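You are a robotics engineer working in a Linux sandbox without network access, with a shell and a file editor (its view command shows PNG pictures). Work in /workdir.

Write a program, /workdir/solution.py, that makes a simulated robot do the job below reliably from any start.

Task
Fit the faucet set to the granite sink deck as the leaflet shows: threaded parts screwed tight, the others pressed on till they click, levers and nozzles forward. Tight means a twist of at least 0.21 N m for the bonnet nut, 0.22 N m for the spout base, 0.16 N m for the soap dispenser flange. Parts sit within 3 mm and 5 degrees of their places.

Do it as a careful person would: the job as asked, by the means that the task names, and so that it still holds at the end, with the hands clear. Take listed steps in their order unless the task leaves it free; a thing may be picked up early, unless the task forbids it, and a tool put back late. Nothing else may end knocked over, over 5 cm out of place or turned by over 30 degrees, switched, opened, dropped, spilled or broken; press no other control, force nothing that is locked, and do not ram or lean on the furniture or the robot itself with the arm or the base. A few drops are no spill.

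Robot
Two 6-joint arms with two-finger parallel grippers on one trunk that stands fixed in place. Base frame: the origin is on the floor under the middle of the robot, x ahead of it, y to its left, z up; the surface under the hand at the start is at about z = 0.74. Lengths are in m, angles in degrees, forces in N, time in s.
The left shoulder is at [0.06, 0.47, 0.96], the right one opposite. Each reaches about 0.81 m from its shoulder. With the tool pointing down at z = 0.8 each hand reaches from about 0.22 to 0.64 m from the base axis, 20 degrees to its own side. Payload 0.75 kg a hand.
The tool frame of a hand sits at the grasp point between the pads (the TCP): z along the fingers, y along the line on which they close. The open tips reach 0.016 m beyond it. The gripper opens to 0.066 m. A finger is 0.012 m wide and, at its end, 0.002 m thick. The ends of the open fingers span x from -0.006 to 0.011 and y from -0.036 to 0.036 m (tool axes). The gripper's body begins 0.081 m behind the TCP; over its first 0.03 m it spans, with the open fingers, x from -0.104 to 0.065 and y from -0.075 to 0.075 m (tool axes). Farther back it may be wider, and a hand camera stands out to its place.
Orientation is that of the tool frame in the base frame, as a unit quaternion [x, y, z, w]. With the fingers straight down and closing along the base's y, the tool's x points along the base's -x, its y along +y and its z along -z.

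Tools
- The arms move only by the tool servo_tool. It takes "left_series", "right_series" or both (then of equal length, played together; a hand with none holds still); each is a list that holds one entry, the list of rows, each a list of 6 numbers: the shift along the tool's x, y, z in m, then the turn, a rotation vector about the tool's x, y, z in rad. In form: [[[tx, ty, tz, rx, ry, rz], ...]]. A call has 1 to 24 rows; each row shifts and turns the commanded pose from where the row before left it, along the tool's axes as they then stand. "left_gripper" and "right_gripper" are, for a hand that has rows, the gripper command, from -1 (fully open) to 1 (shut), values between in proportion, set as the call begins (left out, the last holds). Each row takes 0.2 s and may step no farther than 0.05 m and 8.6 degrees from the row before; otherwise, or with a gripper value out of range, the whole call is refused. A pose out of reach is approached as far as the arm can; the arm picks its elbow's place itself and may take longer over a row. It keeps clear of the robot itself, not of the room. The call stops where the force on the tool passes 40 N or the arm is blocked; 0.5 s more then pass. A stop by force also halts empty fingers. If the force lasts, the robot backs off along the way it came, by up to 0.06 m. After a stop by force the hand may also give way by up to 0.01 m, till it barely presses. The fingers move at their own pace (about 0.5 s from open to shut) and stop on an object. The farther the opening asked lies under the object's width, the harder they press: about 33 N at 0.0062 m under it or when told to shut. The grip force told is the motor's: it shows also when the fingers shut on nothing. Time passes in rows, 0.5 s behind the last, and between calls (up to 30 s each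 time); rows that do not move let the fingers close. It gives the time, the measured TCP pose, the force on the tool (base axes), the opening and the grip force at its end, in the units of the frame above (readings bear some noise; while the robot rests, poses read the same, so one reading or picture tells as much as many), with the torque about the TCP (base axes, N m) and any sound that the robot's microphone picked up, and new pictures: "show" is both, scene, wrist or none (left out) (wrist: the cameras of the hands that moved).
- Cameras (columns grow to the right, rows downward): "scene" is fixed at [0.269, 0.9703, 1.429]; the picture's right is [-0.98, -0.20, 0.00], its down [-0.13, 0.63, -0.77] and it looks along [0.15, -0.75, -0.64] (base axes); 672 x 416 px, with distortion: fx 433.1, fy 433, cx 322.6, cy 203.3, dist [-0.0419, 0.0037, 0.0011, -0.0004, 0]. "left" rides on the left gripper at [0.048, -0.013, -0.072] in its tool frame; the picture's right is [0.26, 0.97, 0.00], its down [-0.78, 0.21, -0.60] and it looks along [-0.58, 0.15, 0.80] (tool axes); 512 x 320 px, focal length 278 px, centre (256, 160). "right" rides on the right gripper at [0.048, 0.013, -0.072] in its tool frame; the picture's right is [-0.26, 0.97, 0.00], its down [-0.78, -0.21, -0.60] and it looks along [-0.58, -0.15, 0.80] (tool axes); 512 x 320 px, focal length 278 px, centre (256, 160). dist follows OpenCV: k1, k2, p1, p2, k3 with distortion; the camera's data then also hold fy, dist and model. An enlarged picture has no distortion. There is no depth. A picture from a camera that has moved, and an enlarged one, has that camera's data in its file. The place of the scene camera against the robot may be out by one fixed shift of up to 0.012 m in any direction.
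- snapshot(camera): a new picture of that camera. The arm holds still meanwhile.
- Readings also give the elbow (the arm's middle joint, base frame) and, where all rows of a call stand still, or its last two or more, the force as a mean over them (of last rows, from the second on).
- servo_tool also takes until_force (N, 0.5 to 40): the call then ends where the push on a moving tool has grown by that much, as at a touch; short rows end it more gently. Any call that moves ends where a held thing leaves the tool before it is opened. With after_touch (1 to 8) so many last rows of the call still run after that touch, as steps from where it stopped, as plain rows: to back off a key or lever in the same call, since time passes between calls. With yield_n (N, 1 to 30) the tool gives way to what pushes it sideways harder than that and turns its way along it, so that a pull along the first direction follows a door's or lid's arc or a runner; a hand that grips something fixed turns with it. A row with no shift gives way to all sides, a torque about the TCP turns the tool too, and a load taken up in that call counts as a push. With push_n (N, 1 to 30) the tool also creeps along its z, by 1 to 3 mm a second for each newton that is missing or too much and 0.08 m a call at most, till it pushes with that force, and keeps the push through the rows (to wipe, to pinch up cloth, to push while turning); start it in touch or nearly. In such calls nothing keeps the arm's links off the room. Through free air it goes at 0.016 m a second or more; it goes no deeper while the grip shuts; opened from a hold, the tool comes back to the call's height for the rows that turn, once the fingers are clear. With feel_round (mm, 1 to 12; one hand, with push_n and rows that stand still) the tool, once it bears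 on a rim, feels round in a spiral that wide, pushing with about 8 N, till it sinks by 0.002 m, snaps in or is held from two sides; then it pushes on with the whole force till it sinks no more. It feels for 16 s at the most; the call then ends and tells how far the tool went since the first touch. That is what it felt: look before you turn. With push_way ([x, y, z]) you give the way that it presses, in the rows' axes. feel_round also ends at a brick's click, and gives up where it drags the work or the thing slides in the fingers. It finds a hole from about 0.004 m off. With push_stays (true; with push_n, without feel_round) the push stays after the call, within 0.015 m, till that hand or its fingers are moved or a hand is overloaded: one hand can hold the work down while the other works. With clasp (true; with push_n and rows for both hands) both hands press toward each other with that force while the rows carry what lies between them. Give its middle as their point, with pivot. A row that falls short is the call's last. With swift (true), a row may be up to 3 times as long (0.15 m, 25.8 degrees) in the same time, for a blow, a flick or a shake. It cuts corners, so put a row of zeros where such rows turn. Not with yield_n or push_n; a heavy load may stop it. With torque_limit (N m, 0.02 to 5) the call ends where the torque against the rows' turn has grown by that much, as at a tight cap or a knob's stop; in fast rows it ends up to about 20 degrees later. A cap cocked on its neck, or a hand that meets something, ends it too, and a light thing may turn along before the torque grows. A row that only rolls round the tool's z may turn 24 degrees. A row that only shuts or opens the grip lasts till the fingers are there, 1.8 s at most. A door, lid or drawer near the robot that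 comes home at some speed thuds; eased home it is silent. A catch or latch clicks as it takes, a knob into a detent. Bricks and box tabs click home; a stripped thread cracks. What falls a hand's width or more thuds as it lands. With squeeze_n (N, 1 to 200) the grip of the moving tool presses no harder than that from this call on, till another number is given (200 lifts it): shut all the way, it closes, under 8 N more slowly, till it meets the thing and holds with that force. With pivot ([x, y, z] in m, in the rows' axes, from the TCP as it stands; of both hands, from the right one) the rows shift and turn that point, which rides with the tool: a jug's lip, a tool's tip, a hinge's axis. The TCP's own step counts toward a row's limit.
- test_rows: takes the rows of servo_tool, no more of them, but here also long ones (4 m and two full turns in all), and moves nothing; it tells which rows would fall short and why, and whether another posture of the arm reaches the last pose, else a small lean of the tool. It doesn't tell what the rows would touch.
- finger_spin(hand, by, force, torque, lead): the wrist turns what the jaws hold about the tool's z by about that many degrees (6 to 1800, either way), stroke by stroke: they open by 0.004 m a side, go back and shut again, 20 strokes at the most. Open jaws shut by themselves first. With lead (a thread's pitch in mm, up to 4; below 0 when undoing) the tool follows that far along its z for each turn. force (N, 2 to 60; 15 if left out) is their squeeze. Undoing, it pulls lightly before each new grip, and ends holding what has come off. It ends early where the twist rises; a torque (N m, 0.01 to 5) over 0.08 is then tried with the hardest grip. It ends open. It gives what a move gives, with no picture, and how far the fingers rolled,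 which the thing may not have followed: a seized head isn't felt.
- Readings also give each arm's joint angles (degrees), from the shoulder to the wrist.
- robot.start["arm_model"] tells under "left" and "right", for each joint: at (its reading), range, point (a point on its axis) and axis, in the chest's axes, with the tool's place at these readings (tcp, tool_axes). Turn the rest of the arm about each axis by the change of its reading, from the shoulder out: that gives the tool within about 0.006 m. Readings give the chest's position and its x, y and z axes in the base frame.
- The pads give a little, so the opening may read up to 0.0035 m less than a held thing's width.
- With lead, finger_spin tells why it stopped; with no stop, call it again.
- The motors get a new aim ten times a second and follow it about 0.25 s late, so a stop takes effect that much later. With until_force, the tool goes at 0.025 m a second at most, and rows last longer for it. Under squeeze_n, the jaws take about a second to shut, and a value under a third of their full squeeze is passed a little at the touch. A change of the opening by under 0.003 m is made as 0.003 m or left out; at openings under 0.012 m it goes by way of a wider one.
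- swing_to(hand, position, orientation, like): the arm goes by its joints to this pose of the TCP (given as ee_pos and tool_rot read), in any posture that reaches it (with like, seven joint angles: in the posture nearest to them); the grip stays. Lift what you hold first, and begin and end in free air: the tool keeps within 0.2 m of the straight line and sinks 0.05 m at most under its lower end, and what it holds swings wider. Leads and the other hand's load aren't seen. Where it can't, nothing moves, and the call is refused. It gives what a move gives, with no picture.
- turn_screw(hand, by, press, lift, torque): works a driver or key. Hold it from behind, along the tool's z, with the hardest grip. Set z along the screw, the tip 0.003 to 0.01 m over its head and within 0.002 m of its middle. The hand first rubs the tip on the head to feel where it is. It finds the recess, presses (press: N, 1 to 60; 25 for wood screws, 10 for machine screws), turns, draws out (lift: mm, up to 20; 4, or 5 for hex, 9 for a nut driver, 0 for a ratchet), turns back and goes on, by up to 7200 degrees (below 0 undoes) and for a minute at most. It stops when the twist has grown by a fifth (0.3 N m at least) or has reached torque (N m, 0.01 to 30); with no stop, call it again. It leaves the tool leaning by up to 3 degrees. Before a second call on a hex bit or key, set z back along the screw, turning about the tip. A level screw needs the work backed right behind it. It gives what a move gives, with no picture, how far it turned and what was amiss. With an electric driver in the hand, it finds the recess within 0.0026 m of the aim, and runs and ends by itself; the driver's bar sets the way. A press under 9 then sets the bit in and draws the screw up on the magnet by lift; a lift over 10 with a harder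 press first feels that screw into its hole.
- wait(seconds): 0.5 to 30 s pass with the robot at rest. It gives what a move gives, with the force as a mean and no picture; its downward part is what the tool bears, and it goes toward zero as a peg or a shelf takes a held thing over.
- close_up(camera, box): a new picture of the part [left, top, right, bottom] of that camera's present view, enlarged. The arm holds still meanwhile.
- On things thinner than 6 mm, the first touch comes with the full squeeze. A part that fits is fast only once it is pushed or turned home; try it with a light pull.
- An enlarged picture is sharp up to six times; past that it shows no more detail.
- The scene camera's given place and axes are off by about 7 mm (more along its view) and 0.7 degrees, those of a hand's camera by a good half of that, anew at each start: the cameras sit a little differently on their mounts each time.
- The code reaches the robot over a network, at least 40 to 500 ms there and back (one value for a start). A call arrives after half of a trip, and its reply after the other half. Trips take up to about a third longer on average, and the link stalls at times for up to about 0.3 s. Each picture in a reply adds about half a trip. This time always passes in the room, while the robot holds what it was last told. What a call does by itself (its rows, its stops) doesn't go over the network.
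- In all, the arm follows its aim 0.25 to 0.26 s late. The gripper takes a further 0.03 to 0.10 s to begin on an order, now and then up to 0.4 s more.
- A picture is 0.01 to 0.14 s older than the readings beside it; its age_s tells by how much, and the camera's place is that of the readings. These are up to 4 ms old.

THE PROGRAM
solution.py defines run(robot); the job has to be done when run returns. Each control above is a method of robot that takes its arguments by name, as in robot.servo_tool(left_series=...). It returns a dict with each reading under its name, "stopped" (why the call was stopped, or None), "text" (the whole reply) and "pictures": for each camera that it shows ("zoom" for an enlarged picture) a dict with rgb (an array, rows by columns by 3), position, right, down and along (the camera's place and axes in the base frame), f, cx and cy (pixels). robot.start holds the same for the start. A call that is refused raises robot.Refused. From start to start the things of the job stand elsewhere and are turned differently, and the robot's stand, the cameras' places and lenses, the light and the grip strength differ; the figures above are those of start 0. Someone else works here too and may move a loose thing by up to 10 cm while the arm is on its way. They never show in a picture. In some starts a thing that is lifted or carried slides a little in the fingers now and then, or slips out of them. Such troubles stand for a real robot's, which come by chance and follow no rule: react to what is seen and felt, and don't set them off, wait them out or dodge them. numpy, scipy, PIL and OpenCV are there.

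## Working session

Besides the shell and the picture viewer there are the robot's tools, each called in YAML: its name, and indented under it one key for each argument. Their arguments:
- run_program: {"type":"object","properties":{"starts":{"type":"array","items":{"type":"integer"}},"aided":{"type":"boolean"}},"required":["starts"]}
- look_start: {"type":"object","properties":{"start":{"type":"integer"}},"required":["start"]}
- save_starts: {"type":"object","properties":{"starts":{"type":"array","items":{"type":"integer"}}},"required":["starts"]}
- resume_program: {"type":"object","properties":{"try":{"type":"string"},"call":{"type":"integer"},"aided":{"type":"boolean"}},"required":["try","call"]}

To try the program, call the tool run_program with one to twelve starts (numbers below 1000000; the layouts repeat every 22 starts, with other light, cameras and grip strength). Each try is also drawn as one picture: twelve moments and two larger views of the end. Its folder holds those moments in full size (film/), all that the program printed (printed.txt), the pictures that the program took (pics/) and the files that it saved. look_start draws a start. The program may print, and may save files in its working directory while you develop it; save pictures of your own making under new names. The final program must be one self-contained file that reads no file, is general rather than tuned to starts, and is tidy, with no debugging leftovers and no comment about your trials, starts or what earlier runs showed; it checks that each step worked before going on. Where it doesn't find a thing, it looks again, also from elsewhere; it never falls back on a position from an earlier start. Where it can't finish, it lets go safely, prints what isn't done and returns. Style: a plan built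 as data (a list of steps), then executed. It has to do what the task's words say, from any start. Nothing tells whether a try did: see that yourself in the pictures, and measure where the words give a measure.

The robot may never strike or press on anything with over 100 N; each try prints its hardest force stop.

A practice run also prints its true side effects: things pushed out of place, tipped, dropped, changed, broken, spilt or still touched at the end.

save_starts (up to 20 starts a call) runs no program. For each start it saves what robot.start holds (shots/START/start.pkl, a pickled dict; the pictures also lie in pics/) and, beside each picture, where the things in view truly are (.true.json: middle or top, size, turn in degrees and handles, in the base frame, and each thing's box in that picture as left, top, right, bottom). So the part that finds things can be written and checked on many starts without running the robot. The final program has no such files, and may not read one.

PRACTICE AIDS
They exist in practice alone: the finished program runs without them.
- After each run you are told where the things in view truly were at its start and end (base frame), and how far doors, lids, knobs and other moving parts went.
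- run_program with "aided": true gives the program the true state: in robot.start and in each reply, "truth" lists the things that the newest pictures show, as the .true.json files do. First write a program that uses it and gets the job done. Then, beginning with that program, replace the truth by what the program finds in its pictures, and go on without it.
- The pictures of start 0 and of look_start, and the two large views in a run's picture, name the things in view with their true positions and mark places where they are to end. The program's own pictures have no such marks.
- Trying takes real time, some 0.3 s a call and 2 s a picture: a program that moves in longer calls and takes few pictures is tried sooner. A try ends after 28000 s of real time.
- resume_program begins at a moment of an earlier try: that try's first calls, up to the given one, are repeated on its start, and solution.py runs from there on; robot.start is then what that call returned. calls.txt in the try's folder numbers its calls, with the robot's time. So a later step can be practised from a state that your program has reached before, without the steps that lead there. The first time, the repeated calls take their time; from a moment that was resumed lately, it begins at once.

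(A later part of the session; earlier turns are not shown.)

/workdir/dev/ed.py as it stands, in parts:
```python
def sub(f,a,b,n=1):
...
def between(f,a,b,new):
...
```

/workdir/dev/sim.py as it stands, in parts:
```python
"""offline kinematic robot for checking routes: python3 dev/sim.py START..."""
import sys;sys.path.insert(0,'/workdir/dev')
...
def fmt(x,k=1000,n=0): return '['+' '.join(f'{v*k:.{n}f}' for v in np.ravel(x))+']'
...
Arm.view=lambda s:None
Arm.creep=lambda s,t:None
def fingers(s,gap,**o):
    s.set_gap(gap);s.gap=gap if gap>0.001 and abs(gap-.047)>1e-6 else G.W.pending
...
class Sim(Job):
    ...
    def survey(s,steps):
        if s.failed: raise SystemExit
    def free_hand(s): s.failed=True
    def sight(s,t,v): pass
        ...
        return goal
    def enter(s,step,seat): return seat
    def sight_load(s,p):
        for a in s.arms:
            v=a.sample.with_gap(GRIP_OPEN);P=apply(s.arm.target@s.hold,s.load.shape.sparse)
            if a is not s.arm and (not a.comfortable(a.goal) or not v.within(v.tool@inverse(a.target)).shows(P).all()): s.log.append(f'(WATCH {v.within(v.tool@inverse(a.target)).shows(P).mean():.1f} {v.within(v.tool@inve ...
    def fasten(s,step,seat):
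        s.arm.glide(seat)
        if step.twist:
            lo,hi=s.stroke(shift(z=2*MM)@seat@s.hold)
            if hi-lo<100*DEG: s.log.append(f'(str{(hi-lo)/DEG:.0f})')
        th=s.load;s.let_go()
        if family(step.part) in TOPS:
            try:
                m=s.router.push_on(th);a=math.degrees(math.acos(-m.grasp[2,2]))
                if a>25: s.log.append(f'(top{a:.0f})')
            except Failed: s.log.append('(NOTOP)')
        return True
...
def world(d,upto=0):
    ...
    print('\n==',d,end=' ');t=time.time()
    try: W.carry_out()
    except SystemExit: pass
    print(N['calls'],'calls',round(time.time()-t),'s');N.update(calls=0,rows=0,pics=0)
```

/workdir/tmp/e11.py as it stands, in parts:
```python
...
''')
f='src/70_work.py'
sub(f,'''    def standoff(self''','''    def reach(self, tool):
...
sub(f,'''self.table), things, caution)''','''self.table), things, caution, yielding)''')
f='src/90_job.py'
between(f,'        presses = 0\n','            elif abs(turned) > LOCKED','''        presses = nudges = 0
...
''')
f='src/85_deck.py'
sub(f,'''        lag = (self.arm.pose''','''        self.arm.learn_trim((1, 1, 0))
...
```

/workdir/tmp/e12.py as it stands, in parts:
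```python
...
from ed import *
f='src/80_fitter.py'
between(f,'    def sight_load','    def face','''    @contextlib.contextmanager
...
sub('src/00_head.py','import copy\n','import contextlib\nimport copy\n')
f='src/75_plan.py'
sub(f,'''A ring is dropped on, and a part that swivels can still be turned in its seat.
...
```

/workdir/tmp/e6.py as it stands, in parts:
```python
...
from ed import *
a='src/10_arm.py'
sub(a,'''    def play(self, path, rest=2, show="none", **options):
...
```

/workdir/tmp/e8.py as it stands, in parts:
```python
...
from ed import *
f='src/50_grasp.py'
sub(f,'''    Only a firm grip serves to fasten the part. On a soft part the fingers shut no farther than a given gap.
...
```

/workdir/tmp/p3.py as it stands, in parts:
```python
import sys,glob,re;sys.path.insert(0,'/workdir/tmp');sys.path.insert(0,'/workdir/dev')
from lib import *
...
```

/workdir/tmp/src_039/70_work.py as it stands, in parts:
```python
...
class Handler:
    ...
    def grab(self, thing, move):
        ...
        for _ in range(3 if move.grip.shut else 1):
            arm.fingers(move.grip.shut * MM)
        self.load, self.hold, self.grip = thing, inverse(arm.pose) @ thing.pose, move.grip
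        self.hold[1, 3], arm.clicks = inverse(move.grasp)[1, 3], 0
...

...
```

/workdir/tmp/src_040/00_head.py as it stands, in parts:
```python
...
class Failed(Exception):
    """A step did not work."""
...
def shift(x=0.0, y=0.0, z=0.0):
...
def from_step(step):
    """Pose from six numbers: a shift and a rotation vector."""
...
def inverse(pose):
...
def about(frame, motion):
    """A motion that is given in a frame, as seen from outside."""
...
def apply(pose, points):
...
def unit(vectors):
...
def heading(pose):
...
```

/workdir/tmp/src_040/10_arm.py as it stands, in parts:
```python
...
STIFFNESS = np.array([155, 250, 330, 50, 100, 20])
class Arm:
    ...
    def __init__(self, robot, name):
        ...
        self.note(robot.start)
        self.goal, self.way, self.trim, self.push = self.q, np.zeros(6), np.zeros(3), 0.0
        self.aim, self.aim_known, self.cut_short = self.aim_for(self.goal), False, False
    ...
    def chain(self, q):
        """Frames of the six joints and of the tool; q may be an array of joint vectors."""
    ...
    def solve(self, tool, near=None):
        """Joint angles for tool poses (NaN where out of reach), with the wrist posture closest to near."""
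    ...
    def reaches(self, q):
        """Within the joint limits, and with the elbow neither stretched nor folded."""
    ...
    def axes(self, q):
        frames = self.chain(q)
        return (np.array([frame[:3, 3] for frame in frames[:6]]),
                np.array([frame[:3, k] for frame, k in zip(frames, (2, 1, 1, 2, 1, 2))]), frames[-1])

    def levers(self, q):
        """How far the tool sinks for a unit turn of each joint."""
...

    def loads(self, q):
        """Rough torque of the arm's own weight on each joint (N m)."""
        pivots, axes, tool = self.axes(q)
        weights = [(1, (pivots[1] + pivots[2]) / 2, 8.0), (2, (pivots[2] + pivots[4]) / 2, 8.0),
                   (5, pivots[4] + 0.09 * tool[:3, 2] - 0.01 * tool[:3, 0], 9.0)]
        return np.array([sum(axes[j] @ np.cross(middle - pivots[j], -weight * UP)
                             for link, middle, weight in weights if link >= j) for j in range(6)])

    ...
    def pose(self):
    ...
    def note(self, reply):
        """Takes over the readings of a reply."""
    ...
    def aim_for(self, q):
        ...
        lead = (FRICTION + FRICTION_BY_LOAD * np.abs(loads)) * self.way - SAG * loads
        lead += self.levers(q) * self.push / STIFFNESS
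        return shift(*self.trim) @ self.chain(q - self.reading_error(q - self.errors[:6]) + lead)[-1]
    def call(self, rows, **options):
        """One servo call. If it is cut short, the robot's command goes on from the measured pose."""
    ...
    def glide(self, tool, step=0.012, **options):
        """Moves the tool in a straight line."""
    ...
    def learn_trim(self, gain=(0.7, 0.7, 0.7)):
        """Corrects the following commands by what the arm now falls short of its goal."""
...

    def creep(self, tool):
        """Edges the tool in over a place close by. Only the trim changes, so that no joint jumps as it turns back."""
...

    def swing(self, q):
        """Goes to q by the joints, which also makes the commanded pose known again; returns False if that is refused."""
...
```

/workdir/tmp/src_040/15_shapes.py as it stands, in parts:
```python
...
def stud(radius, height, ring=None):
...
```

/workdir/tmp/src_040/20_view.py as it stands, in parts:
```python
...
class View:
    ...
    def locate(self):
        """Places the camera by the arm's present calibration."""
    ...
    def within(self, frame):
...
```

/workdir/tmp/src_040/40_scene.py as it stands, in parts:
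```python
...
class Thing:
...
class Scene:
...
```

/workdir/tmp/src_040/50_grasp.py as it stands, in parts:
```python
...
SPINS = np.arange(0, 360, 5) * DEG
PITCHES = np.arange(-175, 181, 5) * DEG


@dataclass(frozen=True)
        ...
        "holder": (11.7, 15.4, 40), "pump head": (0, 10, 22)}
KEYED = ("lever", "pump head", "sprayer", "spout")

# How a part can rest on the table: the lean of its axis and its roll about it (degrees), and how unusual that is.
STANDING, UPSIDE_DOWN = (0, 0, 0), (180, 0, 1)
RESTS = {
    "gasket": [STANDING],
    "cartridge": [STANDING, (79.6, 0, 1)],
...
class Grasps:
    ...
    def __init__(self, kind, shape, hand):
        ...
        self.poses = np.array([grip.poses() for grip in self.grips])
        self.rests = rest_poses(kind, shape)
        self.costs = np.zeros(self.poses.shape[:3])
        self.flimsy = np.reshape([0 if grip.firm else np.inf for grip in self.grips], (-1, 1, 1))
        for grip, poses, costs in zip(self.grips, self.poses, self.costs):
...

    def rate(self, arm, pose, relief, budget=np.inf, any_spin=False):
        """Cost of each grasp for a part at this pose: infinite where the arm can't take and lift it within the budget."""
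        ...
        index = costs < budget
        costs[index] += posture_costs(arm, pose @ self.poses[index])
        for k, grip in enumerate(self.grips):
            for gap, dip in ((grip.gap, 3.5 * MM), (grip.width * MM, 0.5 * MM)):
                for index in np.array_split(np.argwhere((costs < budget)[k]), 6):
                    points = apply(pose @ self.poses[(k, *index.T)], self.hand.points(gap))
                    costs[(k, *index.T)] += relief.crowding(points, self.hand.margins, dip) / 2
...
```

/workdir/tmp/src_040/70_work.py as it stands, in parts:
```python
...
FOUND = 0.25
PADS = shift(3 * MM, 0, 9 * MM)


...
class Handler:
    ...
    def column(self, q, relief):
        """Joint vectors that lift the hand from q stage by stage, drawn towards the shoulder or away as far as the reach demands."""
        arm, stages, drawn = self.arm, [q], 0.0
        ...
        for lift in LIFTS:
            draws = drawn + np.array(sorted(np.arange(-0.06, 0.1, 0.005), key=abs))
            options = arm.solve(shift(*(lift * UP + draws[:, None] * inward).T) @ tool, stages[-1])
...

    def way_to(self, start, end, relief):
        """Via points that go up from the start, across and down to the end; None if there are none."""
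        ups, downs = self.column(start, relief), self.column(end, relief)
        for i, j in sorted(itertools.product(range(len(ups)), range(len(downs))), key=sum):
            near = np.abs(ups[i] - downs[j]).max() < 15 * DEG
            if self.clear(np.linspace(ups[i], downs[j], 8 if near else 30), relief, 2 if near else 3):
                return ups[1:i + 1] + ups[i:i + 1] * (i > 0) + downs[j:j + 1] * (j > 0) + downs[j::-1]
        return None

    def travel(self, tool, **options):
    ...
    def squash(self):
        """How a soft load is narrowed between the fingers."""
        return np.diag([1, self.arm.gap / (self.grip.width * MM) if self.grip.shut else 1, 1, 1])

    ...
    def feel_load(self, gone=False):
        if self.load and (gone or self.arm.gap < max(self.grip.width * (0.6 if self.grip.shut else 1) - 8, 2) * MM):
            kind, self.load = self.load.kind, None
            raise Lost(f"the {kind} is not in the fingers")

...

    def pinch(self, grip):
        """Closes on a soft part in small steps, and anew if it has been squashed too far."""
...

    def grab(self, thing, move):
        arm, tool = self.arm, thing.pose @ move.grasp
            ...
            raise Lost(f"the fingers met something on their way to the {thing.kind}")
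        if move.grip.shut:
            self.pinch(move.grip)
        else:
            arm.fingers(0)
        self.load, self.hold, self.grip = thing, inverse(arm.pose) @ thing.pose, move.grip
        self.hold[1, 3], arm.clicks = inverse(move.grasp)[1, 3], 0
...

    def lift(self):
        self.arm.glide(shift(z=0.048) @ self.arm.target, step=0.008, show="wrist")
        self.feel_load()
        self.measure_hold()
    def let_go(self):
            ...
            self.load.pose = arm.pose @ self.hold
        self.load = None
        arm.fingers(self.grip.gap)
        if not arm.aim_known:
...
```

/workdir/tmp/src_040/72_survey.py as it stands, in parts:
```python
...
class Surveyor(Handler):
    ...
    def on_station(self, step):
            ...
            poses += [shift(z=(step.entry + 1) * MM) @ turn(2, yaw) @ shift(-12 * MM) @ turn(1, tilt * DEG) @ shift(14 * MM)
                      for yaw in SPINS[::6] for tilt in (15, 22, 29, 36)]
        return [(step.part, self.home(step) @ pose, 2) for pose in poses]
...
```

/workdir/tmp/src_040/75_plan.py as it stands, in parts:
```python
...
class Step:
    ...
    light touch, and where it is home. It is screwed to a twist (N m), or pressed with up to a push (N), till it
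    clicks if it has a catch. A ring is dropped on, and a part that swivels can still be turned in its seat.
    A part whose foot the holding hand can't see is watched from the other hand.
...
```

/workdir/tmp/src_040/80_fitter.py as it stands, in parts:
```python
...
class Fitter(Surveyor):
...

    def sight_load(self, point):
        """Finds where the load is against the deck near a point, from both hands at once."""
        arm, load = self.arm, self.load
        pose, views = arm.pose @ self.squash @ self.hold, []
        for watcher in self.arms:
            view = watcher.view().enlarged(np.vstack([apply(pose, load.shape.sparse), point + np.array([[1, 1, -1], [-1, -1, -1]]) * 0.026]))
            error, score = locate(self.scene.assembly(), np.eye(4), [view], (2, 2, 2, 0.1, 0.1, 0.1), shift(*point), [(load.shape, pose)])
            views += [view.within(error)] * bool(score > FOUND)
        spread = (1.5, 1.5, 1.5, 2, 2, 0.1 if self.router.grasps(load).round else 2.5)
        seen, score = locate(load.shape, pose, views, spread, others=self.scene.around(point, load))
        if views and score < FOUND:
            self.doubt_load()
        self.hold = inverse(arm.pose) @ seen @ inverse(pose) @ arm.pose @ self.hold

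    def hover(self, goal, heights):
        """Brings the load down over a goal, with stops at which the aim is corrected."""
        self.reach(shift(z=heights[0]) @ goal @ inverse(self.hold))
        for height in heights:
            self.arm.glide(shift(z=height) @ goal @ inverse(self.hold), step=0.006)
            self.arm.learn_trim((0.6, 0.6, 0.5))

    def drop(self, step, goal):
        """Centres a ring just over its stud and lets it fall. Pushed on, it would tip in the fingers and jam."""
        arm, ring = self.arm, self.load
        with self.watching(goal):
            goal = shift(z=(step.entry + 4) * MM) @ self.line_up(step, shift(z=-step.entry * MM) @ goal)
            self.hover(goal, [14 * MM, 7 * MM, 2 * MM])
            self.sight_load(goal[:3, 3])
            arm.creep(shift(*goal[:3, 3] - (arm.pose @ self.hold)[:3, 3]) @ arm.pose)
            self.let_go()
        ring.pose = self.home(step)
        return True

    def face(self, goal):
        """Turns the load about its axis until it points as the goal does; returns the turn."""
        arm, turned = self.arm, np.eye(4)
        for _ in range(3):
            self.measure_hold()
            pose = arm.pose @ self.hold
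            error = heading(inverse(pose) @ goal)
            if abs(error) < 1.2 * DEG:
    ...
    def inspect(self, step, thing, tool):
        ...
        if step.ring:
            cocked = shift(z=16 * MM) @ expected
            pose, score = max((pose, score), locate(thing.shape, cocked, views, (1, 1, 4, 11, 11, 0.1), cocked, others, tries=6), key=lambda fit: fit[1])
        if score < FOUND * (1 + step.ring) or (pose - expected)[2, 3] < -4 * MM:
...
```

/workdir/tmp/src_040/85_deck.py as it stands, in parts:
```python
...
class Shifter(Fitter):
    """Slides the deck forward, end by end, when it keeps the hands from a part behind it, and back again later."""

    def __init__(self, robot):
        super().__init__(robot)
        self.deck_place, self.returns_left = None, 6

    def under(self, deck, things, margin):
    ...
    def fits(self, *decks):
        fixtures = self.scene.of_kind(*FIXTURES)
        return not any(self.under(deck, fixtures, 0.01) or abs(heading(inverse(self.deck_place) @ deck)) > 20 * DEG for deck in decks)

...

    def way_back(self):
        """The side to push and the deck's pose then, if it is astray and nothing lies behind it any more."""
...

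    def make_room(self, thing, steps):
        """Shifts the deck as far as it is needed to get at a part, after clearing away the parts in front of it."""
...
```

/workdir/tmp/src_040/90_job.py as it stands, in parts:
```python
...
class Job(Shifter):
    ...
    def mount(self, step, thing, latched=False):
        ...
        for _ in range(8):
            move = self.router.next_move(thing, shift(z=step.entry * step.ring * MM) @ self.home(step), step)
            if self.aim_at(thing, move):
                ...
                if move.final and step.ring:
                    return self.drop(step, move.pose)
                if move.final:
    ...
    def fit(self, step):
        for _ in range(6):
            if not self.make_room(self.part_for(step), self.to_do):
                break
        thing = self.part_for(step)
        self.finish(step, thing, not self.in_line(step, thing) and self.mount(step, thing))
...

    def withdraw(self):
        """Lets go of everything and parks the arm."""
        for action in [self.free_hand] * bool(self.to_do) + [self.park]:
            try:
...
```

```bash
cd /workdir; cat tmp/p4.py; sed -n '/^def refine/,$p' src/30_fit.py; sed -n '/^class View/,/^class Calib/p' src/20_view.py | head -90
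```

```text
from q1 import *
def tau(a,tools,com):
    q=a.solve(tools);fr=a.chain(q);p=[f[...,:3,3] for f in fr[:6]];t=fr[-1]
    out=np.stack([np.cos(q[...,0]),np.sin(q[...,0]),0*q[...,0]],-1)
    r=lambda x:((x-a.shoulder)*out).sum(-1)
    return 8*r((p[1]+p[2])/2)+8*r((p[2]+p[4])/2)+9*r(p[4]+.09*t[...,:3,2]-.01*t[...,:3,0])+5*r(com)
for n in range(20):
    W=world(n,19);s=PLAN[19];t=W.part_for(s);g=W.router.grasps(t);rel=W.scene.relief(t);home=W.home(s);C=np.array([[.037,0,.125]])
    print(n,fmt(t.pose[:2,3]),fmt(home[:2,3]),round(heading(home)/DEG),end=' ')
    for a in W.arms:
        c1=g.rate(a,t.pose,rel);c2=g.rate(a,home,rel);c=c1+c2
        if np.isinf(c.min()): print(a.name[0],'-',round(c1.min(),1),round(c2.min(),1),end=' | ');continue
        t1=tau(a,t.pose@g.poses,apply(t.pose,C)[0]);t2=tau(a,home@g.poses,apply(home,C)[0])
        for nm,cc in(('now',c),('tq',c+6*np.maximum(t1-12.5,0)+6*np.maximum(t2-12.5,0))):
            i=np.unravel_index(np.nan_to_num(cc,nan=np.inf).argmin(),c.shape)
            print(a.name[0],nm,'g%d s%d p%d c%.1f take %.1f seat %.1f'%(i[0],SPINS[i[1]]/DEG,PITCHES[i[2]]/DEG,c[i],t1[i],t2[i]),end=' | ')
        print('hi',np.round(c.min((1,2)),1),end='')
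    print()
def refine(shape, pose, views, spread, frame=None, others=(), grains=(0.7, 0.35), expected=None):
    """Fits a pose to the views and returns it with the share of its edges that were found.

    The spread gives the likely shift (mm) and turn (degrees) from the expected pose, along the frame's axes.
    """
    frame = shift(*apply(pose, shape.middle[None])[0]) if frame is None else frame
    stiffness = (np.array(spread) * np.repeat([MM, DEG], 3)) ** -2.0
    start = inverse(frame) @ (pose if expected is None else expected)
    step, score = to_step(inverse(frame) @ pose @ inverse(start)), 0.0
    for grain in grains:
        seen = sightings(shape, pose, views, grain * MM, others)
        if not seen:
            return pose, 0.0
        trust = np.concatenate([np.full(len(s.local), 25 * math.sqrt(s.share) / len(s.local) / (0.25 + (0.15 * MM / s.grain) ** 2))
                                for s in seen])
        for widths in ((1.8, 1.3, 1.0), (1.0, 0.8, 0.7)):
            offsets, strength, effect = map(np.concatenate, zip(*[sighting.search(pose, frame) for sighting in seen]))
            change = np.zeros(6)
            for width in widths:
                match = strength * np.exp(-0.5 * ((offsets - (effect @ change)[:, None]) / width) ** 2)
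                weights = match * (trust / (match.sum(1) + 0.15))[:, None]
                change = np.linalg.solve(effect.T * weights.sum(1) @ effect + np.diag(stiffness),
                                         effect.T @ (weights * offsets).sum(1) - stiffness * step)
            step += change
            pose = frame @ from_step(step) @ start
        score = score or np.average(match.max(1), weights=trust)
    return pose, score


def locate(shape, pose, views, spread, frame=None, others=(), tries=3, grain=0.9):
    """Like refine, but first searches all the poses within three times the spread."""
    frame = shift(*apply(pose, shape.middle[None])[0]) if frame is None else frame
    sizes = np.array(spread) * np.repeat([MM, DEG], 3)
    seen = sightings(shape, pose, views, grain * MM, others, 8 + 4 * max(spread[:3]) / grain, 160)
    if not seen:
        return pose, 0.0
    points = apply(inverse(frame) @ pose, seen[0].local)
    moves = sizes * np.r_[1, 1, 1, [np.sqrt((np.cross(axis, points) ** 2).sum(1).mean()) for axis in np.eye(3)]]
    pitch = seen[0].grain * 1.3
    while np.prod(2 * np.floor(3 * moves / pitch) + 1) > 9000:
        pitch *= 1.1
    grid = np.stack(np.meshgrid(*[np.arange(-(3 * move // pitch), 3 * move // pitch + 1) * pitch / max(move, 1e-9)
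                                  for move in moves]), -1).reshape(-1, 6)
    grid = grid[(grid ** 2).sum(1) < 11]
    poses = frame @ from_step(grid * sizes) @ inverse(frame) @ pose
    merit = np.average([s.rate(poses) for s in seen], 0, [s.share for s in seen]) - PRIOR * (grid ** 2).sum(1)
    fits = []
    for _ in range(tries):
        best = merit.argmax()
        fits.append(refine(shape, poses[best], views, spread, frame, others, expected=pose))
        merit[np.linalg.norm((grid - grid[best]) * moves, axis=1) < 2.5 * pitch] = -1
    return max(fits, key=lambda fit: fit[1] - PRIOR * ((to_step(inverse(frame) @ fit[0] @ inverse(pose) @ frame) / sizes) ** 2).sum())
class View:
    """A picture from a hand camera, with the camera's true place."""

    def __init__(self, arm, picture):
        self.arm, self.read, self.gap = arm, arm.read.copy(), arm.gap
        self.rgb = np.ascontiguousarray(picture["rgb"])
        self.focal = picture["f"]
        self.centre = np.array([picture["cx"], picture["cy"]]) - 0.5
        self.size = np.array(self.rgb.shape[1::-1])
        given = shift(*picture["position"])
        given[:3, :3] = Rotation.from_matrix(np.array([picture[k] for k in ("right", "down", "along")]).T).as_matrix()
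        self.mount = inverse(arm.chain(self.read)[-1]) @ given
        self.locate()
        self.clear = self.free_of_fingers()

    def locate(self):
        """Places the camera by the arm's present calibration."""
        self.q = self.read + self.arm.reading_error(self.read)
        self.tool = self.arm.chain(self.q)[-1]
        self.pose = self.tool @ self.mount @ from_step(self.arm.errors[18:])
        self.eye = self.pose[:3, 3]

    def project(self, points):
        """Pixels and depths of points."""
        local = (points - self.eye) @ self.pose[:3, :3]
        depth = np.maximum(local[..., 2], 1e-3)
        return local[..., :2] / depth[..., None] * self.focal + self.centre, depth

    def rays(self, pixels):
        flat = (pixels - self.centre) / self.focal
        return np.concatenate([flat, np.ones_like(flat[..., :1])], -1) @ self.pose[:3, :3].T

    def within(self, frame):
        """This view with its camera placed in another frame."""
        moved = copy.copy(self)
        moved.pose = inverse(frame) @ self.pose
        moved.eye = moved.pose[:3, 3]
        return moved

    def with_gap(self, gap):
        """This view with the fingers at another opening."""
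        changed = copy.copy(self)
        changed.gap = gap
        changed.locate()
        changed.clear = changed.free_of_fingers()
        return changed

    def enlarged(self, points):
        """A close-up of the points, taken from the same place."""
        pixels = np.clip(self.project(points)[0], 0, self.size)
        half = np.maximum(np.ptp(pixels, axis=0) / self.size * 0.55 + 0.03, 1 / 12).max() * self.size
        if half[0] > 0.36 * self.size[0]:
            return self
        middle = np.clip((pixels.min(0) + pixels.max(0)) / 2, half, self.size - half)
        box = np.rint(np.r_[middle - half, middle + half]).astype(int).tolist()
        return View(self.arm, self.arm.robot.close_up(camera=self.arm.name, box=box)["pictures"]["zoom"])

    def free_of_fingers(self):
        mask = np.ones(self.rgb.shape[:2], np.uint8)
        for side, piece in itertools.product((1, -1), FINGER):
            corners = (piece + [0, self.gap / 2, 0]) * [1, side, 1]
            pixels = np.clip(self.project(apply(self.tool, corners))[0], -2e4, 2e4)
            cv2.fillConvexPoly(mask, cv2.convexHull(pixels.astype(np.int32)), 0)
        return cv2.erode(mask, np.ones((1, int(self.focal / 25)), np.uint8), borderValue=1) & cv2.erode(
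            mask, np.ones((int(self.focal / 25), 1), np.uint8), borderValue=1)

    def shows(self, points, others=()):
        """Which points are in the picture, with no finger and none of the other (shape, pose) in front."""
        pixels = np.rint(self.project(points)[0])
        seen = ((pixels >= 3) & (pixels < self.size - 3)).all(-1)
        seen[seen] = self.clear[tuple(pixels[seen].astype(int).T[::-1])]
        for shape, pose in others:
            if seen.any():
                local = inverse(pose)
                seen[seen] = ~shape.hides(apply(local, points[seen] + 2.5 * MM * unit(self.eye - points[seen])),
                                          apply(local, self.eye[None])[0])
        return seen

    def sensitivity(self):
        """Shift and turn of the camera for a unit of each error of its arm (6 x errors)."""
        pivots, axes, _ = self.arm.axes(self.q)
        joints = np.vstack([np.cross(axes, self.eye - pivots).T, axes.T])
        loads = self.arm.loads(self.read)
        return np.hstack([joints, joints * loads, joints * np.tanh(loads / 0.05), np.kron(np.eye(2), self.pose[:3, :3])])


class Calibration:
```

```bash
cd /workdir
cat > tmp/e1.py <<'EOF'
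import sys;sys.path.insert(0,'/workdir/dev')
from ed import *
A='src/10_arm.py'
sub(A,'''        return (np.array([frame[:3, 3] for frame in frames[:6]]),
                np.array([frame[:3, k] for frame, k in zip(frames, (2, 1, 1, 2, 1, 2))]), frames[-1])''',
'''        return (np.array([frame[..., :3, 3] for frame in frames[:6]]),
                np.array([frame[..., :3, k] for frame, k in zip(frames, (2, 1, 1, 2, 1, 2))]), frames[-1])''')
sub(A,'''    def loads(self, q):
        """Rough torque of the arm's own weight on each joint (N m)."""
        pivots, axes, tool = self.axes(q)
        weights = [(1, (pivots[1] + pivots[2]) / 2, 8.0), (2, (pivots[2] + pivots[4]) / 2, 8.0),
                   (5, pivots[4] + 0.09 * tool[:3, 2] - 0.01 * tool[:3, 0], 9.0)]
        return np.array([sum(axes[j] @ np.cross(middle - pivots[j], -weight * UP)
                             for link, middle, weight in weights if link >= j) for j in range(6)])''',
'''    def loads(self, q, *carried):
        """Rough torque on each joint (N m) from the arm's own weight, and from what it carries (link, middle, weight)."""
        pivots, axes, tool = self.axes(q)
        weights = [(1, (pivots[1] + pivots[2]) / 2, 8.0), (2, (pivots[2] + pivots[4]) / 2, 8.0),
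                   (5, pivots[4] + 0.09 * tool[..., :3, 2] - 0.01 * tool[..., :3, 0], 9.0), *carried]
        return np.array([sum((axes[j] * np.cross(middle - pivots[j], -weight * UP)).sum(-1)
                             for link, middle, weight in weights if link >= j) for j in range(6)])''')
sub(A,'''        self.goal, self.way, self.trim, self.push = self.q, np.zeros(6), np.zeros(3), 0.0''',
'''        self.goal, self.way, self.trim, self.push, self.burden = self.q, np.zeros(6), np.zeros(3), 0.0, 0.0''')
sub(A,'''lead += self.levers(q) * self.push / STIFFNESS''','''lead += self.levers(q) * (self.push - self.burden) / STIFFNESS''')
between(A,'    def creep(self, tool):','    def swing(self, q):','')

G='src/50_grasp.py'
sub(G,'shut=47','shut=46')
sub(G,'''KEYED = ("lever", "pump head", "sprayer", "spout")
''','''KEYED = ("lever", "pump head", "sprayer", "spout")
# The parts whose weight matters (N), with their centres of gravity (mm).
WEIGHTS = {"spout": (5.0, (37, 0, 125))}
# The torques that the shoulder can lift against, and that a part can put on the pads without turning (N m).
SHOULDER_TORQUE, PAD_TORQUE = 12.4, 0.09
''')
sub(G,'''        self.rests = rest_poses(kind, shape)
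''','''        self.rests = rest_poses(kind, shape)
        self.weight, self.balance = WEIGHTS.get(kind, (0.0, None))
''')
sub(G,'''    def rate(self, arm, pose, relief, budget=np.inf, any_spin=False):''','''    def strain(self, arm, pose, grasps):
        """By how much the shoulder and the pads are overtaxed when the part is lifted from a pose (N m)."""
        tools, middle = pose @ grasps, (pose @ shift(*np.multiply(self.balance, MM)))[:3, 3]
        on_pads = (np.cross(middle - (tools @ PADS)[..., :3, 3], self.weight * UP) * tools[..., :3, 1]).sum(-1)
        return arm.loads(arm.solve(tools), (5, middle, self.weight))[1] - SHOULDER_TORQUE, np.abs(on_pads) - PAD_TORQUE

    def rate(self, arm, pose, relief, budget=np.inf, any_spin=False):''')
sub(G,'''        costs[index] += posture_costs(arm, pose @ self.poses[index])
''','''        costs[index] += posture_costs(arm, pose @ self.poses[index])
        if self.weight:
            index = costs < budget
            costs[index] += [5, 100] @ np.maximum(self.strain(arm, pose, self.poses[index]), 0)
''')
sub(G,'''PITCHES = np.arange(-175, 181, 5) * DEG
''','''PITCHES = np.arange(-175, 181, 5) * DEG
PADS = shift(3 * MM, 0, 9 * MM)
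''')
W='src/70_work.py'
sub(W,'PADS = shift(3 * MM, 0, 9 * MM)\n','')
EOF
python3 tmp/e1.py; cat dev/ed.py
cat > tmp/p5.py <<'EOF'
from q1 import *
for n in range(20):
    W=world(n,19);s=PLAN[19];t=W.part_for(s);g=W.router.grasps(t);home=W.home(s)
    m=W.router.next_move(t,home,s);st=W.scene.of_kind('stand')[0];tr=W.scene.of_kind('tray')[0]
    a,b=g.strain(m.arm,t.pose,m.grasp),g.strain(m.arm,home,m.grasp)
    print(n,m.arm.name[0],m.final,'c%.1f'%m.cost,'grip',m.grip.low,'tilt %.0f'%math.degrees(math.acos(-m.grasp[2,2])),'take %.1f %.2f seat %.1f'%(a[0],a[1],b[0]),'spout',fmt(t.pose[:2,3]),round(heading(t.pose)/DEG),'stand',fmt(st.pose[:2,3]),round(heading(st.pose)/DEG),'tray',fmt(tr.pose[:2,3]),'deck',fmt(W.scene.deck.pose[:2,3]),round(heading(home)/DEG))
EOF
OMP_NUM_THREADS=1 python3 tmp/p5.py
```

```text
def sub(f,a,b,n=1):
    s=open('/workdir/'+f).read();assert s.count(a)>=1,(f,a[:60]);assert n is None or s.count(a)==n,(f,a[:60],s.count(a));open('/workdir/'+f,'w').write(s.replace(a,b))
def between(f,a,b,new):
    s=open('/workdir/'+f).read();i=s.index(a);j=s.index(b,i+1) if b else len(s);open('/workdir/'+f,'w').write(s[:i]+new+s[j:])
0 l True c8.2 grip 72 tilt 50 take -0.0 -0.08 seat 0.8 spout [634 531] -178 stand [548 526] 3 tray [465 -166] deck [611 186] 1
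1 l True c17.6 grip 72 tilt 55 take 0.9 0.01 seat -0.3 spout [722 431] -179 stand [638 429] 1 tray [521 -258] deck [620 112] 179
2 l True c4.7 grip 72 tilt 50 take -0.9 -0.05 seat 0.1 spout [614 344] 180 stand [528 344] 0 tray [554 -301] deck [558 10] -179
3 l True c3.0 grip 72 tilt 40 take -0.4 -0.08 seat -1.9 spout [611 516] -179 stand [525 514] 1 tray [536 -165] deck [542 179] -174
4 l True c6.7 grip 72 tilt 45 take 0.2 -0.02 seat -1.9 spout [659 511] 179 stand [573 513] -1 tray [504 -178] deck [553 166] -180
5 l True c2.8 grip 72 tilt 35 take -1.7 -0.08 seat -0.1 spout [556 352] 179 stand [470 354] -1 tray [427 -378] deck [505 9] 179
6 l True c2.7 grip 72 tilt 35 take -1.2 -0.08 seat -0.2 spout [576 335] 178 stand [490 339] 177 tray [458 -329] deck [507 16] -180
7 l True c14.7 grip 92 tilt 65 take -0.6 -0.03 seat 1.4 spout [646 280] -172 stand [561 268] 8 tray [504 -376] deck [593 -66] 179
8 l True c2.8 grip 72 tilt 40 take -1.2 -0.08 seat -0.0 spout [597 389] -171 stand [513 375] 9 tray [500 -278] deck [553 51] -180
9 l True c10.6 grip 72 tilt 50 take 0.5 0.00 seat 0.1 spout [689 432] 176 stand [604 438] 175 tray [537 -331] deck [607 65] 180
10 l True c3.2 grip 72 tilt 40 take -0.3 -0.07 seat 0.0 spout [628 436] 178 stand [542 439] 178 tray [493 -233] deck [588 98] -179
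11 l True c2.9 grip 72 tilt 35 take -0.0 -0.08 seat -1.3 spout [675 534] 145 stand [605 584] 145 tray [489 -168] deck [499 210] 177
12 l True c12.5 grip 92 tilt 65 take -1.4 -0.05 seat 1.2 spout [586 294] -180 stand [501 294] 1 tray [527 -470] deck [558 -87] 180
13 l True c7.4 grip 92 tilt 55 take 0.1 -0.02 seat -0.0 spout [671 454] -179 stand [586 453] 1 tray [577 -254] deck [619 90] -178
14 l True c2.8 grip 72 tilt 40 take -0.4 -0.08 seat -0.3 spout [630 414] -172 stand [546 403] 7 tray [461 -325] deck [530 43] 179
15 l True c2.8 grip 72 tilt 40 take -0.9 -0.08 seat -0.1 spout [597 412] -180 stand [512 412] 0 tray [494 -284] deck [554 62] -180
16 l True c2.7 grip 72 tilt 35 take -0.9 -0.08 seat -0.6 spout [595 386] -178 stand [510 383] 2 tray [459 -328] deck [489 18] -179
17 l True c2.8 grip 72 tilt 35 take -1.9 -0.08 seat -0.9 spout [552 406] 180 stand [466 408] -1 tray [521 -258] deck [508 68] -180
18 l True c5.1 grip 72 tilt 50 take -1.3 -0.05 seat 0.2 spout [611 346] -170 stand [526 332] 10 tray [523 -356] deck [558 9] 179
19 l True c12.8 grip 92 tilt 60 take -0.0 -0.02 seat 1.1 spout [670 284] -176 stand [585 278] 4 tray [472 -367] deck [585 -45] 176
```

```bash
cd /workdir; cat > tmp/e2.py <<'EOF'
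import sys;sys.path.insert(0,'/workdir/dev')
from ed import *
W='src/70_work.py'
sub(W,'''    def way_to(self, start, end, relief):
        """Via points that go up from the start, across and down to the end; None if there are none."""
        ups, downs = self.column(start, relief), self.column(end, relief)
        for i, j in sorted(itertools.product(range(len(ups)), range(len(downs))), key=sum):
            near = np.abs(ups[i] - downs[j]).max() < 15 * DEG
            if self.clear(np.linspace(ups[i], downs[j], 8 if near else 30), relief, 2 if near else 3):
                return ups[1:i + 1] + ups[i:i + 1] * (i > 0) + downs[j:j + 1] * (j > 0) + downs[j::-1]
        return None
''','''    def levelled(self, path):
        """A path with the wrist so changed that the load leans no more than it has to, as far as the wrist can."""
        arm = self.arm
        tools = arm.chain(path)[-1]
        axes = (tools @ self.hold)[:, :3, 2]
        wanted = unit(np.linspace(axes[0], axes[-1], len(path)))
        turns = unit(np.cross(axes, wanted)) * np.arccos(np.clip((axes * wanted).sum(1, keepdims=True), -1, 1))
        wrists = shift(*(tools @ shift(z=-arm.hand))[:, :3, 3].T)
        for share in (1, 0.75, 0.5, 0.25):
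            level = arm.solve(about(wrists, from_step(np.hstack([0 * turns, share * turns]))) @ tools, path)
            if arm.reaches(level)[1:-1].all() and np.abs(np.diff(level, axis=0)).max() < 25 * DEG:
                return level
        return path

    def way_to(self, start, end, relief):
        """Via points that go up from the start, across and down to the end; None if there are none."""
        ups, downs = self.column(start, relief), self.column(end, relief)
        for i, j in sorted(itertools.product(range(len(ups)), range(len(downs))), key=sum):
            near = np.abs(ups[i] - downs[j]).max() < 15 * DEG
            across, careful = np.linspace(ups[i], downs[j], 8 if near else 30), self.arm.burden and not near
            across = self.levelled(across) if careful else across
            if self.clear(across, relief, 2 if near else 3):
                return (ups[1:i + 1] + ups[i:i + 1] * (i > 0) + list(across[1:-1] if careful else [])
                        + downs[j:j + 1] * (j > 0) + downs[j::-1])
        return None
''')
sub(W,'''        return np.diag([1, self.arm.gap / (self.grip.width * MM) if self.grip.shut else 1, 1, 1])''',
'''        return np.diag([1, self.arm.gap / (self.grip.width * MM) if 0 < self.arm.gap < (self.grip.shut + 2.5) * MM else 1, 1, 1])''')
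sub(W,'''        return np.diag([1, self.arm.gap / (self.grip.width * MM) if 0 < self.arm.gap < (self.grip.shut + 2.5) * MM else 1, 1, 1])''',
'''        squashed = self.grip.shut and self.arm.gap < (self.grip.shut + 2.5) * MM
        return np.diag([1, self.arm.gap / (self.grip.width * MM) if squashed else 1, 1, 1])''')
between(W,'    def pinch(self, grip):','    def grab(self','')
sub(W,'''        if move.grip.shut:
            self.pinch(move.grip)
        else:
            arm.fingers(0)
''','''        arm.fingers(move.grip.shut * MM)
''')
sub(W,'''    def lift(self):
''','''    def lift(self):
        self.arm.burden = self.router.grasps(self.load).weight
''')
sub(W,'''            kind, self.load = self.load.kind, None
''','''            kind, self.load, self.arm.burden = self.load.kind, None, 0.0
''')
sub(W,'''        self.load = None
        arm.fingers(self.grip.gap)''','''        self.load, arm.burden = None, 0.0
        arm.fingers(self.grip.gap)''')

F='src/80_fitter.py'
between(F,'    def sight_load(self, point):','    def face(self, goal):','''    def sight_load(self, point):
        """Finds where the load is against the deck near a point, from both hands."""
        arm, load, hold, views = self.arm, self.load, self.squash @ self.hold, []
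        for watcher in self.arms:
            arm.note(watcher.call([STILL], show="wrist"))
            pose = arm.pose @ hold
            view = watcher.view().enlarged(np.vstack([apply(pose, load.shape.sparse), point + np.array([[1, 1, -1], [-1, -1, -1]]) * 0.026]))
            error, score = locate(self.scene.assembly(), np.eye(4), [view], (2, 2, 2, 0.1, 0.1, 0.1), shift(*point), [(load.shape, pose)])
            views += [view.within(error @ arm.pose)] * bool(score > FOUND)
        spread = (1.5, 1.5, 1.5, 2, 2, 0.1 if self.router.grasps(load).round else 2.5)
        others = [(shape, inverse(arm.pose) @ pose) for shape, pose in self.scene.around(point, load)]
        seen, score = locate(load.shape, hold, views, spread, self.hold @ shift(*load.shape.middle), others)
        if score > 0.6 * FOUND:
            self.hold = seen @ inverse(hold) @ self.hold

    def hover(self, goal, heights):
        """Brings the load down over a goal, with stops at which the aim is corrected."""
        self.reach(shift(z=heights[0]) @ goal @ inverse(self.hold))
        for height in heights:
            self.arm.glide(shift(z=height) @ goal @ inverse(self.hold), step=0.006)
            self.arm.learn_trim((0.6, 0.6, 0.5))

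    def lower(self, goal, depth):
        """Lets the load down over a goal in small steps, to a depth below it or until it is held up; returns how far it leans."""
        arm, tool = self.arm, goal @ inverse(self.hold)
        for height in np.arange((arm.target - tool)[2, 3], -depth - 6 * MM, -1.5 * MM)[1:]:
            arm.glide(shift(z=height) @ tool)
            arm.learn_trim((0.6, 0.6, 0))
            if (arm.pose - tool)[2, 3] < -depth:
                break
        self.measure_hold()
        return (arm.pose @ self.hold)[:2, 2]

    def slip_on(self, step, goal):
        """Lowers a ring over its stud. Where it lands on the rim it tips in the fingers, which tells where to aim next."""
        arm, ring, aside = self.arm, self.load, np.zeros(2)
        with self.watching(goal):
            mouth = shift(z=(step.entry - step.slides) * MM) @ self.line_up(step, shift(z=-step.slides * MM) @ goal)
            mouth = shift(z=step.slides * MM) @ mouth
            for _ in range(5):
                self.hover(shift(*aside) @ mouth, [20 * MM, 13 * MM])
                self.sight_load(mouth[:3, 3])
                lean = self.lower(shift(*aside) @ mouth, 3.5 * MM)
                if np.linalg.norm(lean) < 4 * DEG and (arm.pose @ self.hold - mouth)[2, 3] < -2 * MM:
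                    break
                aside = 0.6 * aside - 1.2 * MM * lean / max(np.linalg.norm(lean), 4 * DEG)
                arm.glide(shift(z=0.026) @ arm.target, step=0.006)
            else:
                raise Failed(f"the {ring.kind} does not go on")
            arm.glide(shift(z=(step.slides - step.entry + 3.5) * MM) @ arm.target, step=0.002)
            self.let_go()
        ring.pose = self.home(step)
        return True

''')
sub(F,'''            mouth = shift(z=(step.entry - step.slides) * MM) @ self.line_up(step, shift(z=-step.slides * MM) @ goal)
            mouth = shift(z=step.slides * MM) @ mouth
''','''            mouth = shift(z=step.entry * MM) @ self.line_up(step, shift(z=-step.slides * MM) @ goal)
''')
sub(F,'''            cocked = shift(z=16 * MM) @ expected
            pose, score = max((pose, score), locate(thing.shape, cocked, views, (1, 1, 4, 11, 11, 0.1), cocked, others, tries=6), key=lambda fit: fit[1])''',
'''            cocked = shift(z=18 * MM) @ expected
            hooked = locate(thing.shape, cocked, views, (1.3, 1.3, 2, 16, 16, 0.1), cocked, others, tries=8)
            pose, score = max((pose, score), hooked, key=lambda fit: fit[1])''')
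sub('src/72_survey.py','for tilt in (15, 22, 29, 36)]','for tilt in (15, 22, 29, 36, 44)]')
sub('src/75_plan.py','A ring is dropped on, and','A ring is slipped on, and')

J='src/90_job.py'
sub(J,'shift(z=step.entry * step.ring * MM) @ self.home(step)','shift(z=step.slides * step.ring * MM) @ self.home(step)')
sub(J,'self.drop(step, move.pose)','self.slip_on(step, move.pose)')
sub(J,'''            if not self.make_room(self.part_for(step), self.to_do):
                break
''','''            if not self.make_room(step, self.part_for(step)):
                break
            self.survey(self.to_do)
''')
sub(J,'''    def withdraw(self):
        """Lets go of everything and parks the arm."""
        for action in [self.free_hand] * bool(self.to_do) + [self.park]:''','''    def put_deck_back(self):
        while self.shift_deck(self.way_back()):
            self.survey([])

    def withdraw(self):
        """Tidies up, lets go of everything and parks the arm."""
        for action in [self.put_deck_back] * (not self.to_do) + [self.free_hand, self.park]:''')

D='src/85_deck.py'
sub(D,'''    """Slides the deck forward, end by end, when it keeps the hands from a part behind it, and back again later."""''',
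'''    """Slides the deck forward, end by end, to get at a part behind it or to bring a station nearer, and back again later."""''')
sub(D,'''        self.deck_place, self.returns_left = None, 6
''','''        self.deck_place, self.returns_left, self.tow_left = None, 8, 42 * MM
''')
sub(D,'''    def way_back(self):''','''    def pull_near(self, step, thing):
        """Likewise, for a station that is too far out for the arm to lift its heavy part there."""
        move, deck, side = self.router.next_move(thing, self.home(step), step), self.scene.deck.pose, np.sign(STATIONS[step.station])

        def strain(pose):
            return self.router.grasps(thing).strain(move.arm, pose @ inverse(deck) @ move.pose, move.grasp)[0]

        poses = [pose for pose in (swung(deck, side, distance) for distance in np.arange(0.03, 0.111, 0.01)) if self.fits(pose)]
        if not move.final or strain(deck) < 0.3 or not poses:
            return None
        pose = min(poses, key=lambda pose: max(strain(pose), -0.1))
        return side, pose, pose

    def way_back(self):''')
between(D,'    def make_room(self, thing, steps):',None,'''    def shift_deck(self, shifting):
        """Makes the first swing of a shift, after clearing away the parts in its way; returns whether it did."""
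        if not shifting:
            return False
        scene, (side, halfway, end) = self.scene, shifting
        for _ in range(12):
            ahead = [other for other in scene.things if other.is_part and (other.middle - scene.deck.middle)[0] < 0]
            in_the_way = self.under(halfway, ahead, 0.018) + self.under(end, ahead, 0.018)
            if not in_the_way:
                return self.drag(side, halfway)
            move = self.router.clear_away(in_the_way[0], [*self.on_deck_at(shift(-0.02) @ halfway), *self.on_deck_at(shift(-0.02) @ end)])
            if self.pick_up(in_the_way[0], move):
                self.set_down(move.pose)
        return False

    def tow(self, step, thing):
        """Draws a heavy part a little nearer in its stand, if the arm can't lift it where it is; returns whether it set out to."""
        move = self.router.next_move(thing, self.home(step), step)
        strain = self.router.grasps(thing).strain(move.arm, thing.pose, move.grasp)[0]
        distance = min(0.012 + 0.05 * strain, self.tow_left)
        if strain < 0.1 or distance < 0.01:
            return False
        if self.aim_at(thing, move):
            self.grab(thing, move)
            arm, self.tow_left = self.arm, self.tow_left - distance
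            for _ in range(3):
                arm.glide(shift(*distance / 3 * unit((arm.shoulder - thing.middle) * [1, 1, 0])) @ arm.target, step=0.003)
                arm.learn_trim((0.7, 0.7, 0))
            self.let_go()
        return True

    def make_room(self, step, thing):
        """Shifts the deck or the stand if a step calls for that; returns whether anything may have moved."""
        if self.deck_place is None:
            self.deck_place = self.scene.deck.pose
        if self.router.grasps(thing).weight:
            return self.tow(step, thing) or self.shift_deck(self.pull_for(thing) or self.pull_near(step, thing))
        return self.shift_deck(self.pull_for(thing) or self.way_back())
''')

S='dev/sim.py'
sub(S,"Arm.creep=lambda s,t:None\n","")
sub(S,".047",".046",None)
sub(S,"    def enter(s,step,seat): return seat\n","""    def enter(s,step,seat): return seat
    def tow(s,step,thing):
        p=thing.pose;r=super().tow(step,thing)
        if r:
            st=s.scene.of_kind('stand')[0];st.pose=shift(*(thing.pose-p)[:3,3])@st.pose;s.log.append(f'(TOW {fmt((thing.pose-p)[:3,3])})')
        return r
    def travel(s,tool,**o):
        if s.load and s.load.kind=='spout':
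            a=s.arm;j=a.journey;g=s.router.grasps(s.load);q0=a.goal
            def jj(path,**o):
                P=np.array([q0]+list(path));T=a.chain(P)[-1];L=T@s.hold;st=np.array([g.strain(a,l,inverse(s.hold)) for l in L])
                up=np.r_[False,np.diff(P[:,1])<-1e-3]
                s.log.append(f'(lean{np.degrees(np.arccos(L[:,2,2].min().clip(-1,1))):.0f} pad{st[:,1].max()+PAD_TORQUE:.2f} up{st[up,0].max() if up.any() else -9:.1f} end{st[-1,0]:.1f} q5 {np.degrees(abs(P[:,4]).min()):.0f} n{len(P)})');a.journey=j;return j(path,**o)
            a.journey=jj
        super().travel(tool,**o)
""")
sub(S,"        if s.failed: raise SystemExit\n    def free_hand(s): s.failed=True","        if s.failed: raise SystemExit\n    def free_hand(s): s.failed=bool(s.to_do)")
sub(S,"    try: W.carry_out()\n","    try: W.carry_out();W.log=[];W.withdraw();print(*W.log,end=' ')\n")
EOF
python3 tmp/e2.py; cat dev/lib.py | head -20; dev/simall.sh $(for i in $(seq 0 19); do echo $i:19; done)
```

```text
"""loads src/*.py into one namespace, plus dev helpers"""
import glob,pickle,sys,time,json
for _f in sorted(glob.glob('/workdir/src/*.py')): exec(compile(open(_f).read(),_f,'exec'))
np.set_printoptions(suppress=True, precision=4, linewidth=200)
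from PIL import Image
sys.path.insert(0,'/workdir/dev')
from base import Log,load
class Fake:
    def __init__(s,start): s.start=start
def replay(d):
    """arms and views of a logged run"""
    L=load(d);first=L[0][2]
    if 'arm_model' not in first or 'left' not in first['pictures']:
        f=pickle.load(open('/workdir/shots/%s/start.pkl'%d.rstrip('/').split('start')[-1],'rb'));first={**f,**first,'pictures':f['pictures']}
    rb=Fake(first);arms=[Arm(rb,'left'),Arm(rb,'right')];A={a.name:a for a in arms};V=[];tag=None;cam=None
    for i,(n,k,r) in enumerate(L):
        if n=='note':
            if k=='tag': tag=r
            continue
        if 'left_ee_pos' in r:
== 0 spout: [cover]r3 (DRAG -1 [-54 8] -20 True) l3 (lean1 pad0.01 up0.8 end-0.9 q5 57 n45) (vis0.4) 12s; [cover]r3 (DRAG -1 [53 -8] -0 True) 38 calls 13 s
== 1 spout: l18 (TOW [-42 3 0]) l8 (lean0 pad0.07 up0.3 end-1.2 q5 60 n35) (lean0 pad0.07 up-1.3 end-0.1 q5 54 n10) 14s;  29 calls 14 s
== 2 spout: l5 (lean1 pad0.04 up-1.0 end-1.3 q5 58 n35) (lean0 pad0.04 up-1.3 end0.0 q5 53 n10) 9s;  20 calls 9 s
== 3 spout: l3 (lean1 pad0.01 up-0.5 end-2.1 q5 72 n33) (lean0 pad0.01 up-2.1 end-2.0 q5 64 n6) 10s;  20 calls 10 s
== 4 spout: l7 (TOW [-20 -2 0]) l4 (lean1 pad0.04 up-0.1 end-2.1 q5 69 n33) (lean0 pad0.04 up-2.1 end-1.6 q5 61 n8) 10s;  29 calls 10 s
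== 5 spout: l3 (lean2 pad0.01 up-0.4 end-0.4 q5 74 n33) 9s;  19 calls 9 s
== 6 spout: l3 (lean1 pad0.01 up-0.5 end-0.5 q5 75 n33) 10s;  19 calls 10 s
== 7 spout: [cover]l1 (DRAG -1 [-54 -8] 20 True) l7 (lean2 pad0.03 up-0.2 end-1.7 q5 33 n32) (lean0 pad0.03 up-1.8 end0.6 q5 33 n35) 19s; [cover]l1 (DRAG -1 [53 8] 0 True) 38 calls 20 s
== 8 spout: l3 (lean1 pad0.01 up-0.4 end-0.4 q5 70 n33) 9s;  19 calls 9 s
== 9 spout: l11 (TOW [-36 2 -0]) l7 (lean1 pad0.06 up0.2 end0.1 q5 55 n35) (vis0.0) 10s;  28 calls 10 s
== 10 spout: l3 (lean1 pad0.02 up-0.3 end-0.5 q5 75 n35) (lean0 pad0.02 up-0.5 end-0.0 q5 70 n8) 9s;  20 calls 9 s
== 11 spout: l3 (lean2 pad0.01 up-1.0 end-1.0 q5 57 n33) 10s;  19 calls 10 s
== 12 spout: [cover]l1 (DRAG -1 [-54 -9] 20 True) l7 (lean1 pad0.01 up-1.1 end-1.8 q5 34 n30) (lean0 pad0.01 up-1.9 end0.4 q5 34 n35) 24s; [cover]l1 (DRAG -1 [53 9] 0 True) 38 calls 26 s
== 13 spout: l7 (lean1 pad0.07 up0.1 end-0.1 q5 49 n35) (vis0.0) 9s;  19 calls 9 s
== 14 spout: l3 (lean1 pad0.01 up-0.5 end-0.8 q5 72 n33) 9s;  19 calls 9 s
== 15 spout: l3 (lean1 pad0.01 up-0.5 end-0.5 q5 75 n33) 9s;  19 calls 9 s
== 16 spout: l3 (lean1 pad0.01 up-1.0 end-1.0 q5 71 n32) 10s;  19 calls 10 s
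== 17 spout: l3 (lean2 pad0.01 up-9.0 end-1.1 q5 75 n32) 10s;  19 calls 10 s
== 18 spout: l5 (lean1 pad0.04 up-1.2 end-1.1 q5 58 n35) (lean0 pad0.04 up-1.2 end0.1 q5 54 n10) 9s;  20 calls 9 s
== 19 spout: [cover]l1 (DRAG -1 [-45 -3] 16 True) l8 (TOW [-29 10 -0]) l6 (lean1 pad0.03 up-0.2 end-1.6 q5 44 n32) (lean0 pad0.03 up-1.7 end0.3 q5 43 n35) 12s; [cover]l1 (DRAG -1 [45 3] 0 True) 51 calls 14 s
```

```bash
cd /workdir; cat > tmp/e3.py <<'EOF'
import sys;sys.path.insert(0,'/workdir/dev')
from ed import *
D='src/85_deck.py'
sub(D,'> 20 * DEG for deck','> 26 * DEG for deck')
sub(D,'np.arange(0.03, 0.111, 0.01)','np.arange(0.03, 0.141, 0.01)')
W='src/70_work.py'
sub(W,'''drawn towards the shoulder or away as far as the reach demands."""''','''drawn in or out as far as the reach and the load demand."""''')
sub(W,'''draws = drawn + np.array(sorted(''','''draws = drawn + 0.015 * bool(arm.burden) + np.array(sorted(''')
EOF
python3 tmp/e3.py;  dev/simall.sh $(for i in 0 1 4 7 9 12 13 19; do echo $i:19; done)
```

```text
== 0 spout: [cover]r3 (DRAG -1 [-59 10] -21 True) l3 (lean1 pad0.01 up0.4 end-1.0 q5 52 n46) (vis0.4) 11s; [cover]r3 (DRAG -1 [58 -10] -0 True) 38 calls 13 s
== 1 spout: l18 (TOW [-42 3 0]) l8 (lean0 pad0.07 up0.2 end-1.2 q5 60 n35) (lean0 pad0.07 up-1.6 end-0.1 q5 54 n35) 14s;  29 calls 14 s
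== 4 spout: l7 (TOW [-20 -2 0]) l4 (lean1 pad0.04 up-0.1 end-2.1 q5 69 n33) (lean0 pad0.04 up-2.5 end-1.6 q5 61 n9) 10s;  29 calls 10 s
== 7 spout: [cover]l1 (DRAG -1 [-68 -14] 25 True) l7 (lean2 pad0.03 up-0.2 end-2.0 q5 29 n32) (lean0 pad0.03 up-2.5 end0.6 q5 29 n35) 18s; [cover]l1 (DRAG -1 [66 14] 1 True) 38 calls 19 s
== 9 spout: l11 (TOW [-36 2 -0]) l7 (lean1 pad0.06 up-0.1 end0.1 q5 55 n37) (vis0.0) 10s;  28 calls 10 s
== 12 spout: [cover]l1 (DRAG -1 [-68 -15] 25 True) l6 (lean1 pad0.01 up-1.1 end-2.1 q5 29 n30) (lean0 pad0.01 up-2.6 end0.4 q5 29 n35) 21s; [cover]l1 (DRAG -1 [66 15] 1 True) 38 calls 23 s
== 13 spout: l7 (lean1 pad0.07 up0.0 end-0.1 q5 49 n35) (vis0.0) 8s;  19 calls 8 s
== 19 spout: [cover]l1 (DRAG -1 [-45 -3] 16 True) l8 (TOW [-29 10 -0]) [cover]l1 (DRAG -1 [-24 -7] 25 True) l4 (lean1 pad0.03 up-0.1 end-2.5 q5 32 n32) (lean0 pad0.03 up-2.9 end-0.0 q5 32 n35) 15s; [cover]l1 (DRAG -1 [67 10] 0 True) 56 calls 16 s
```

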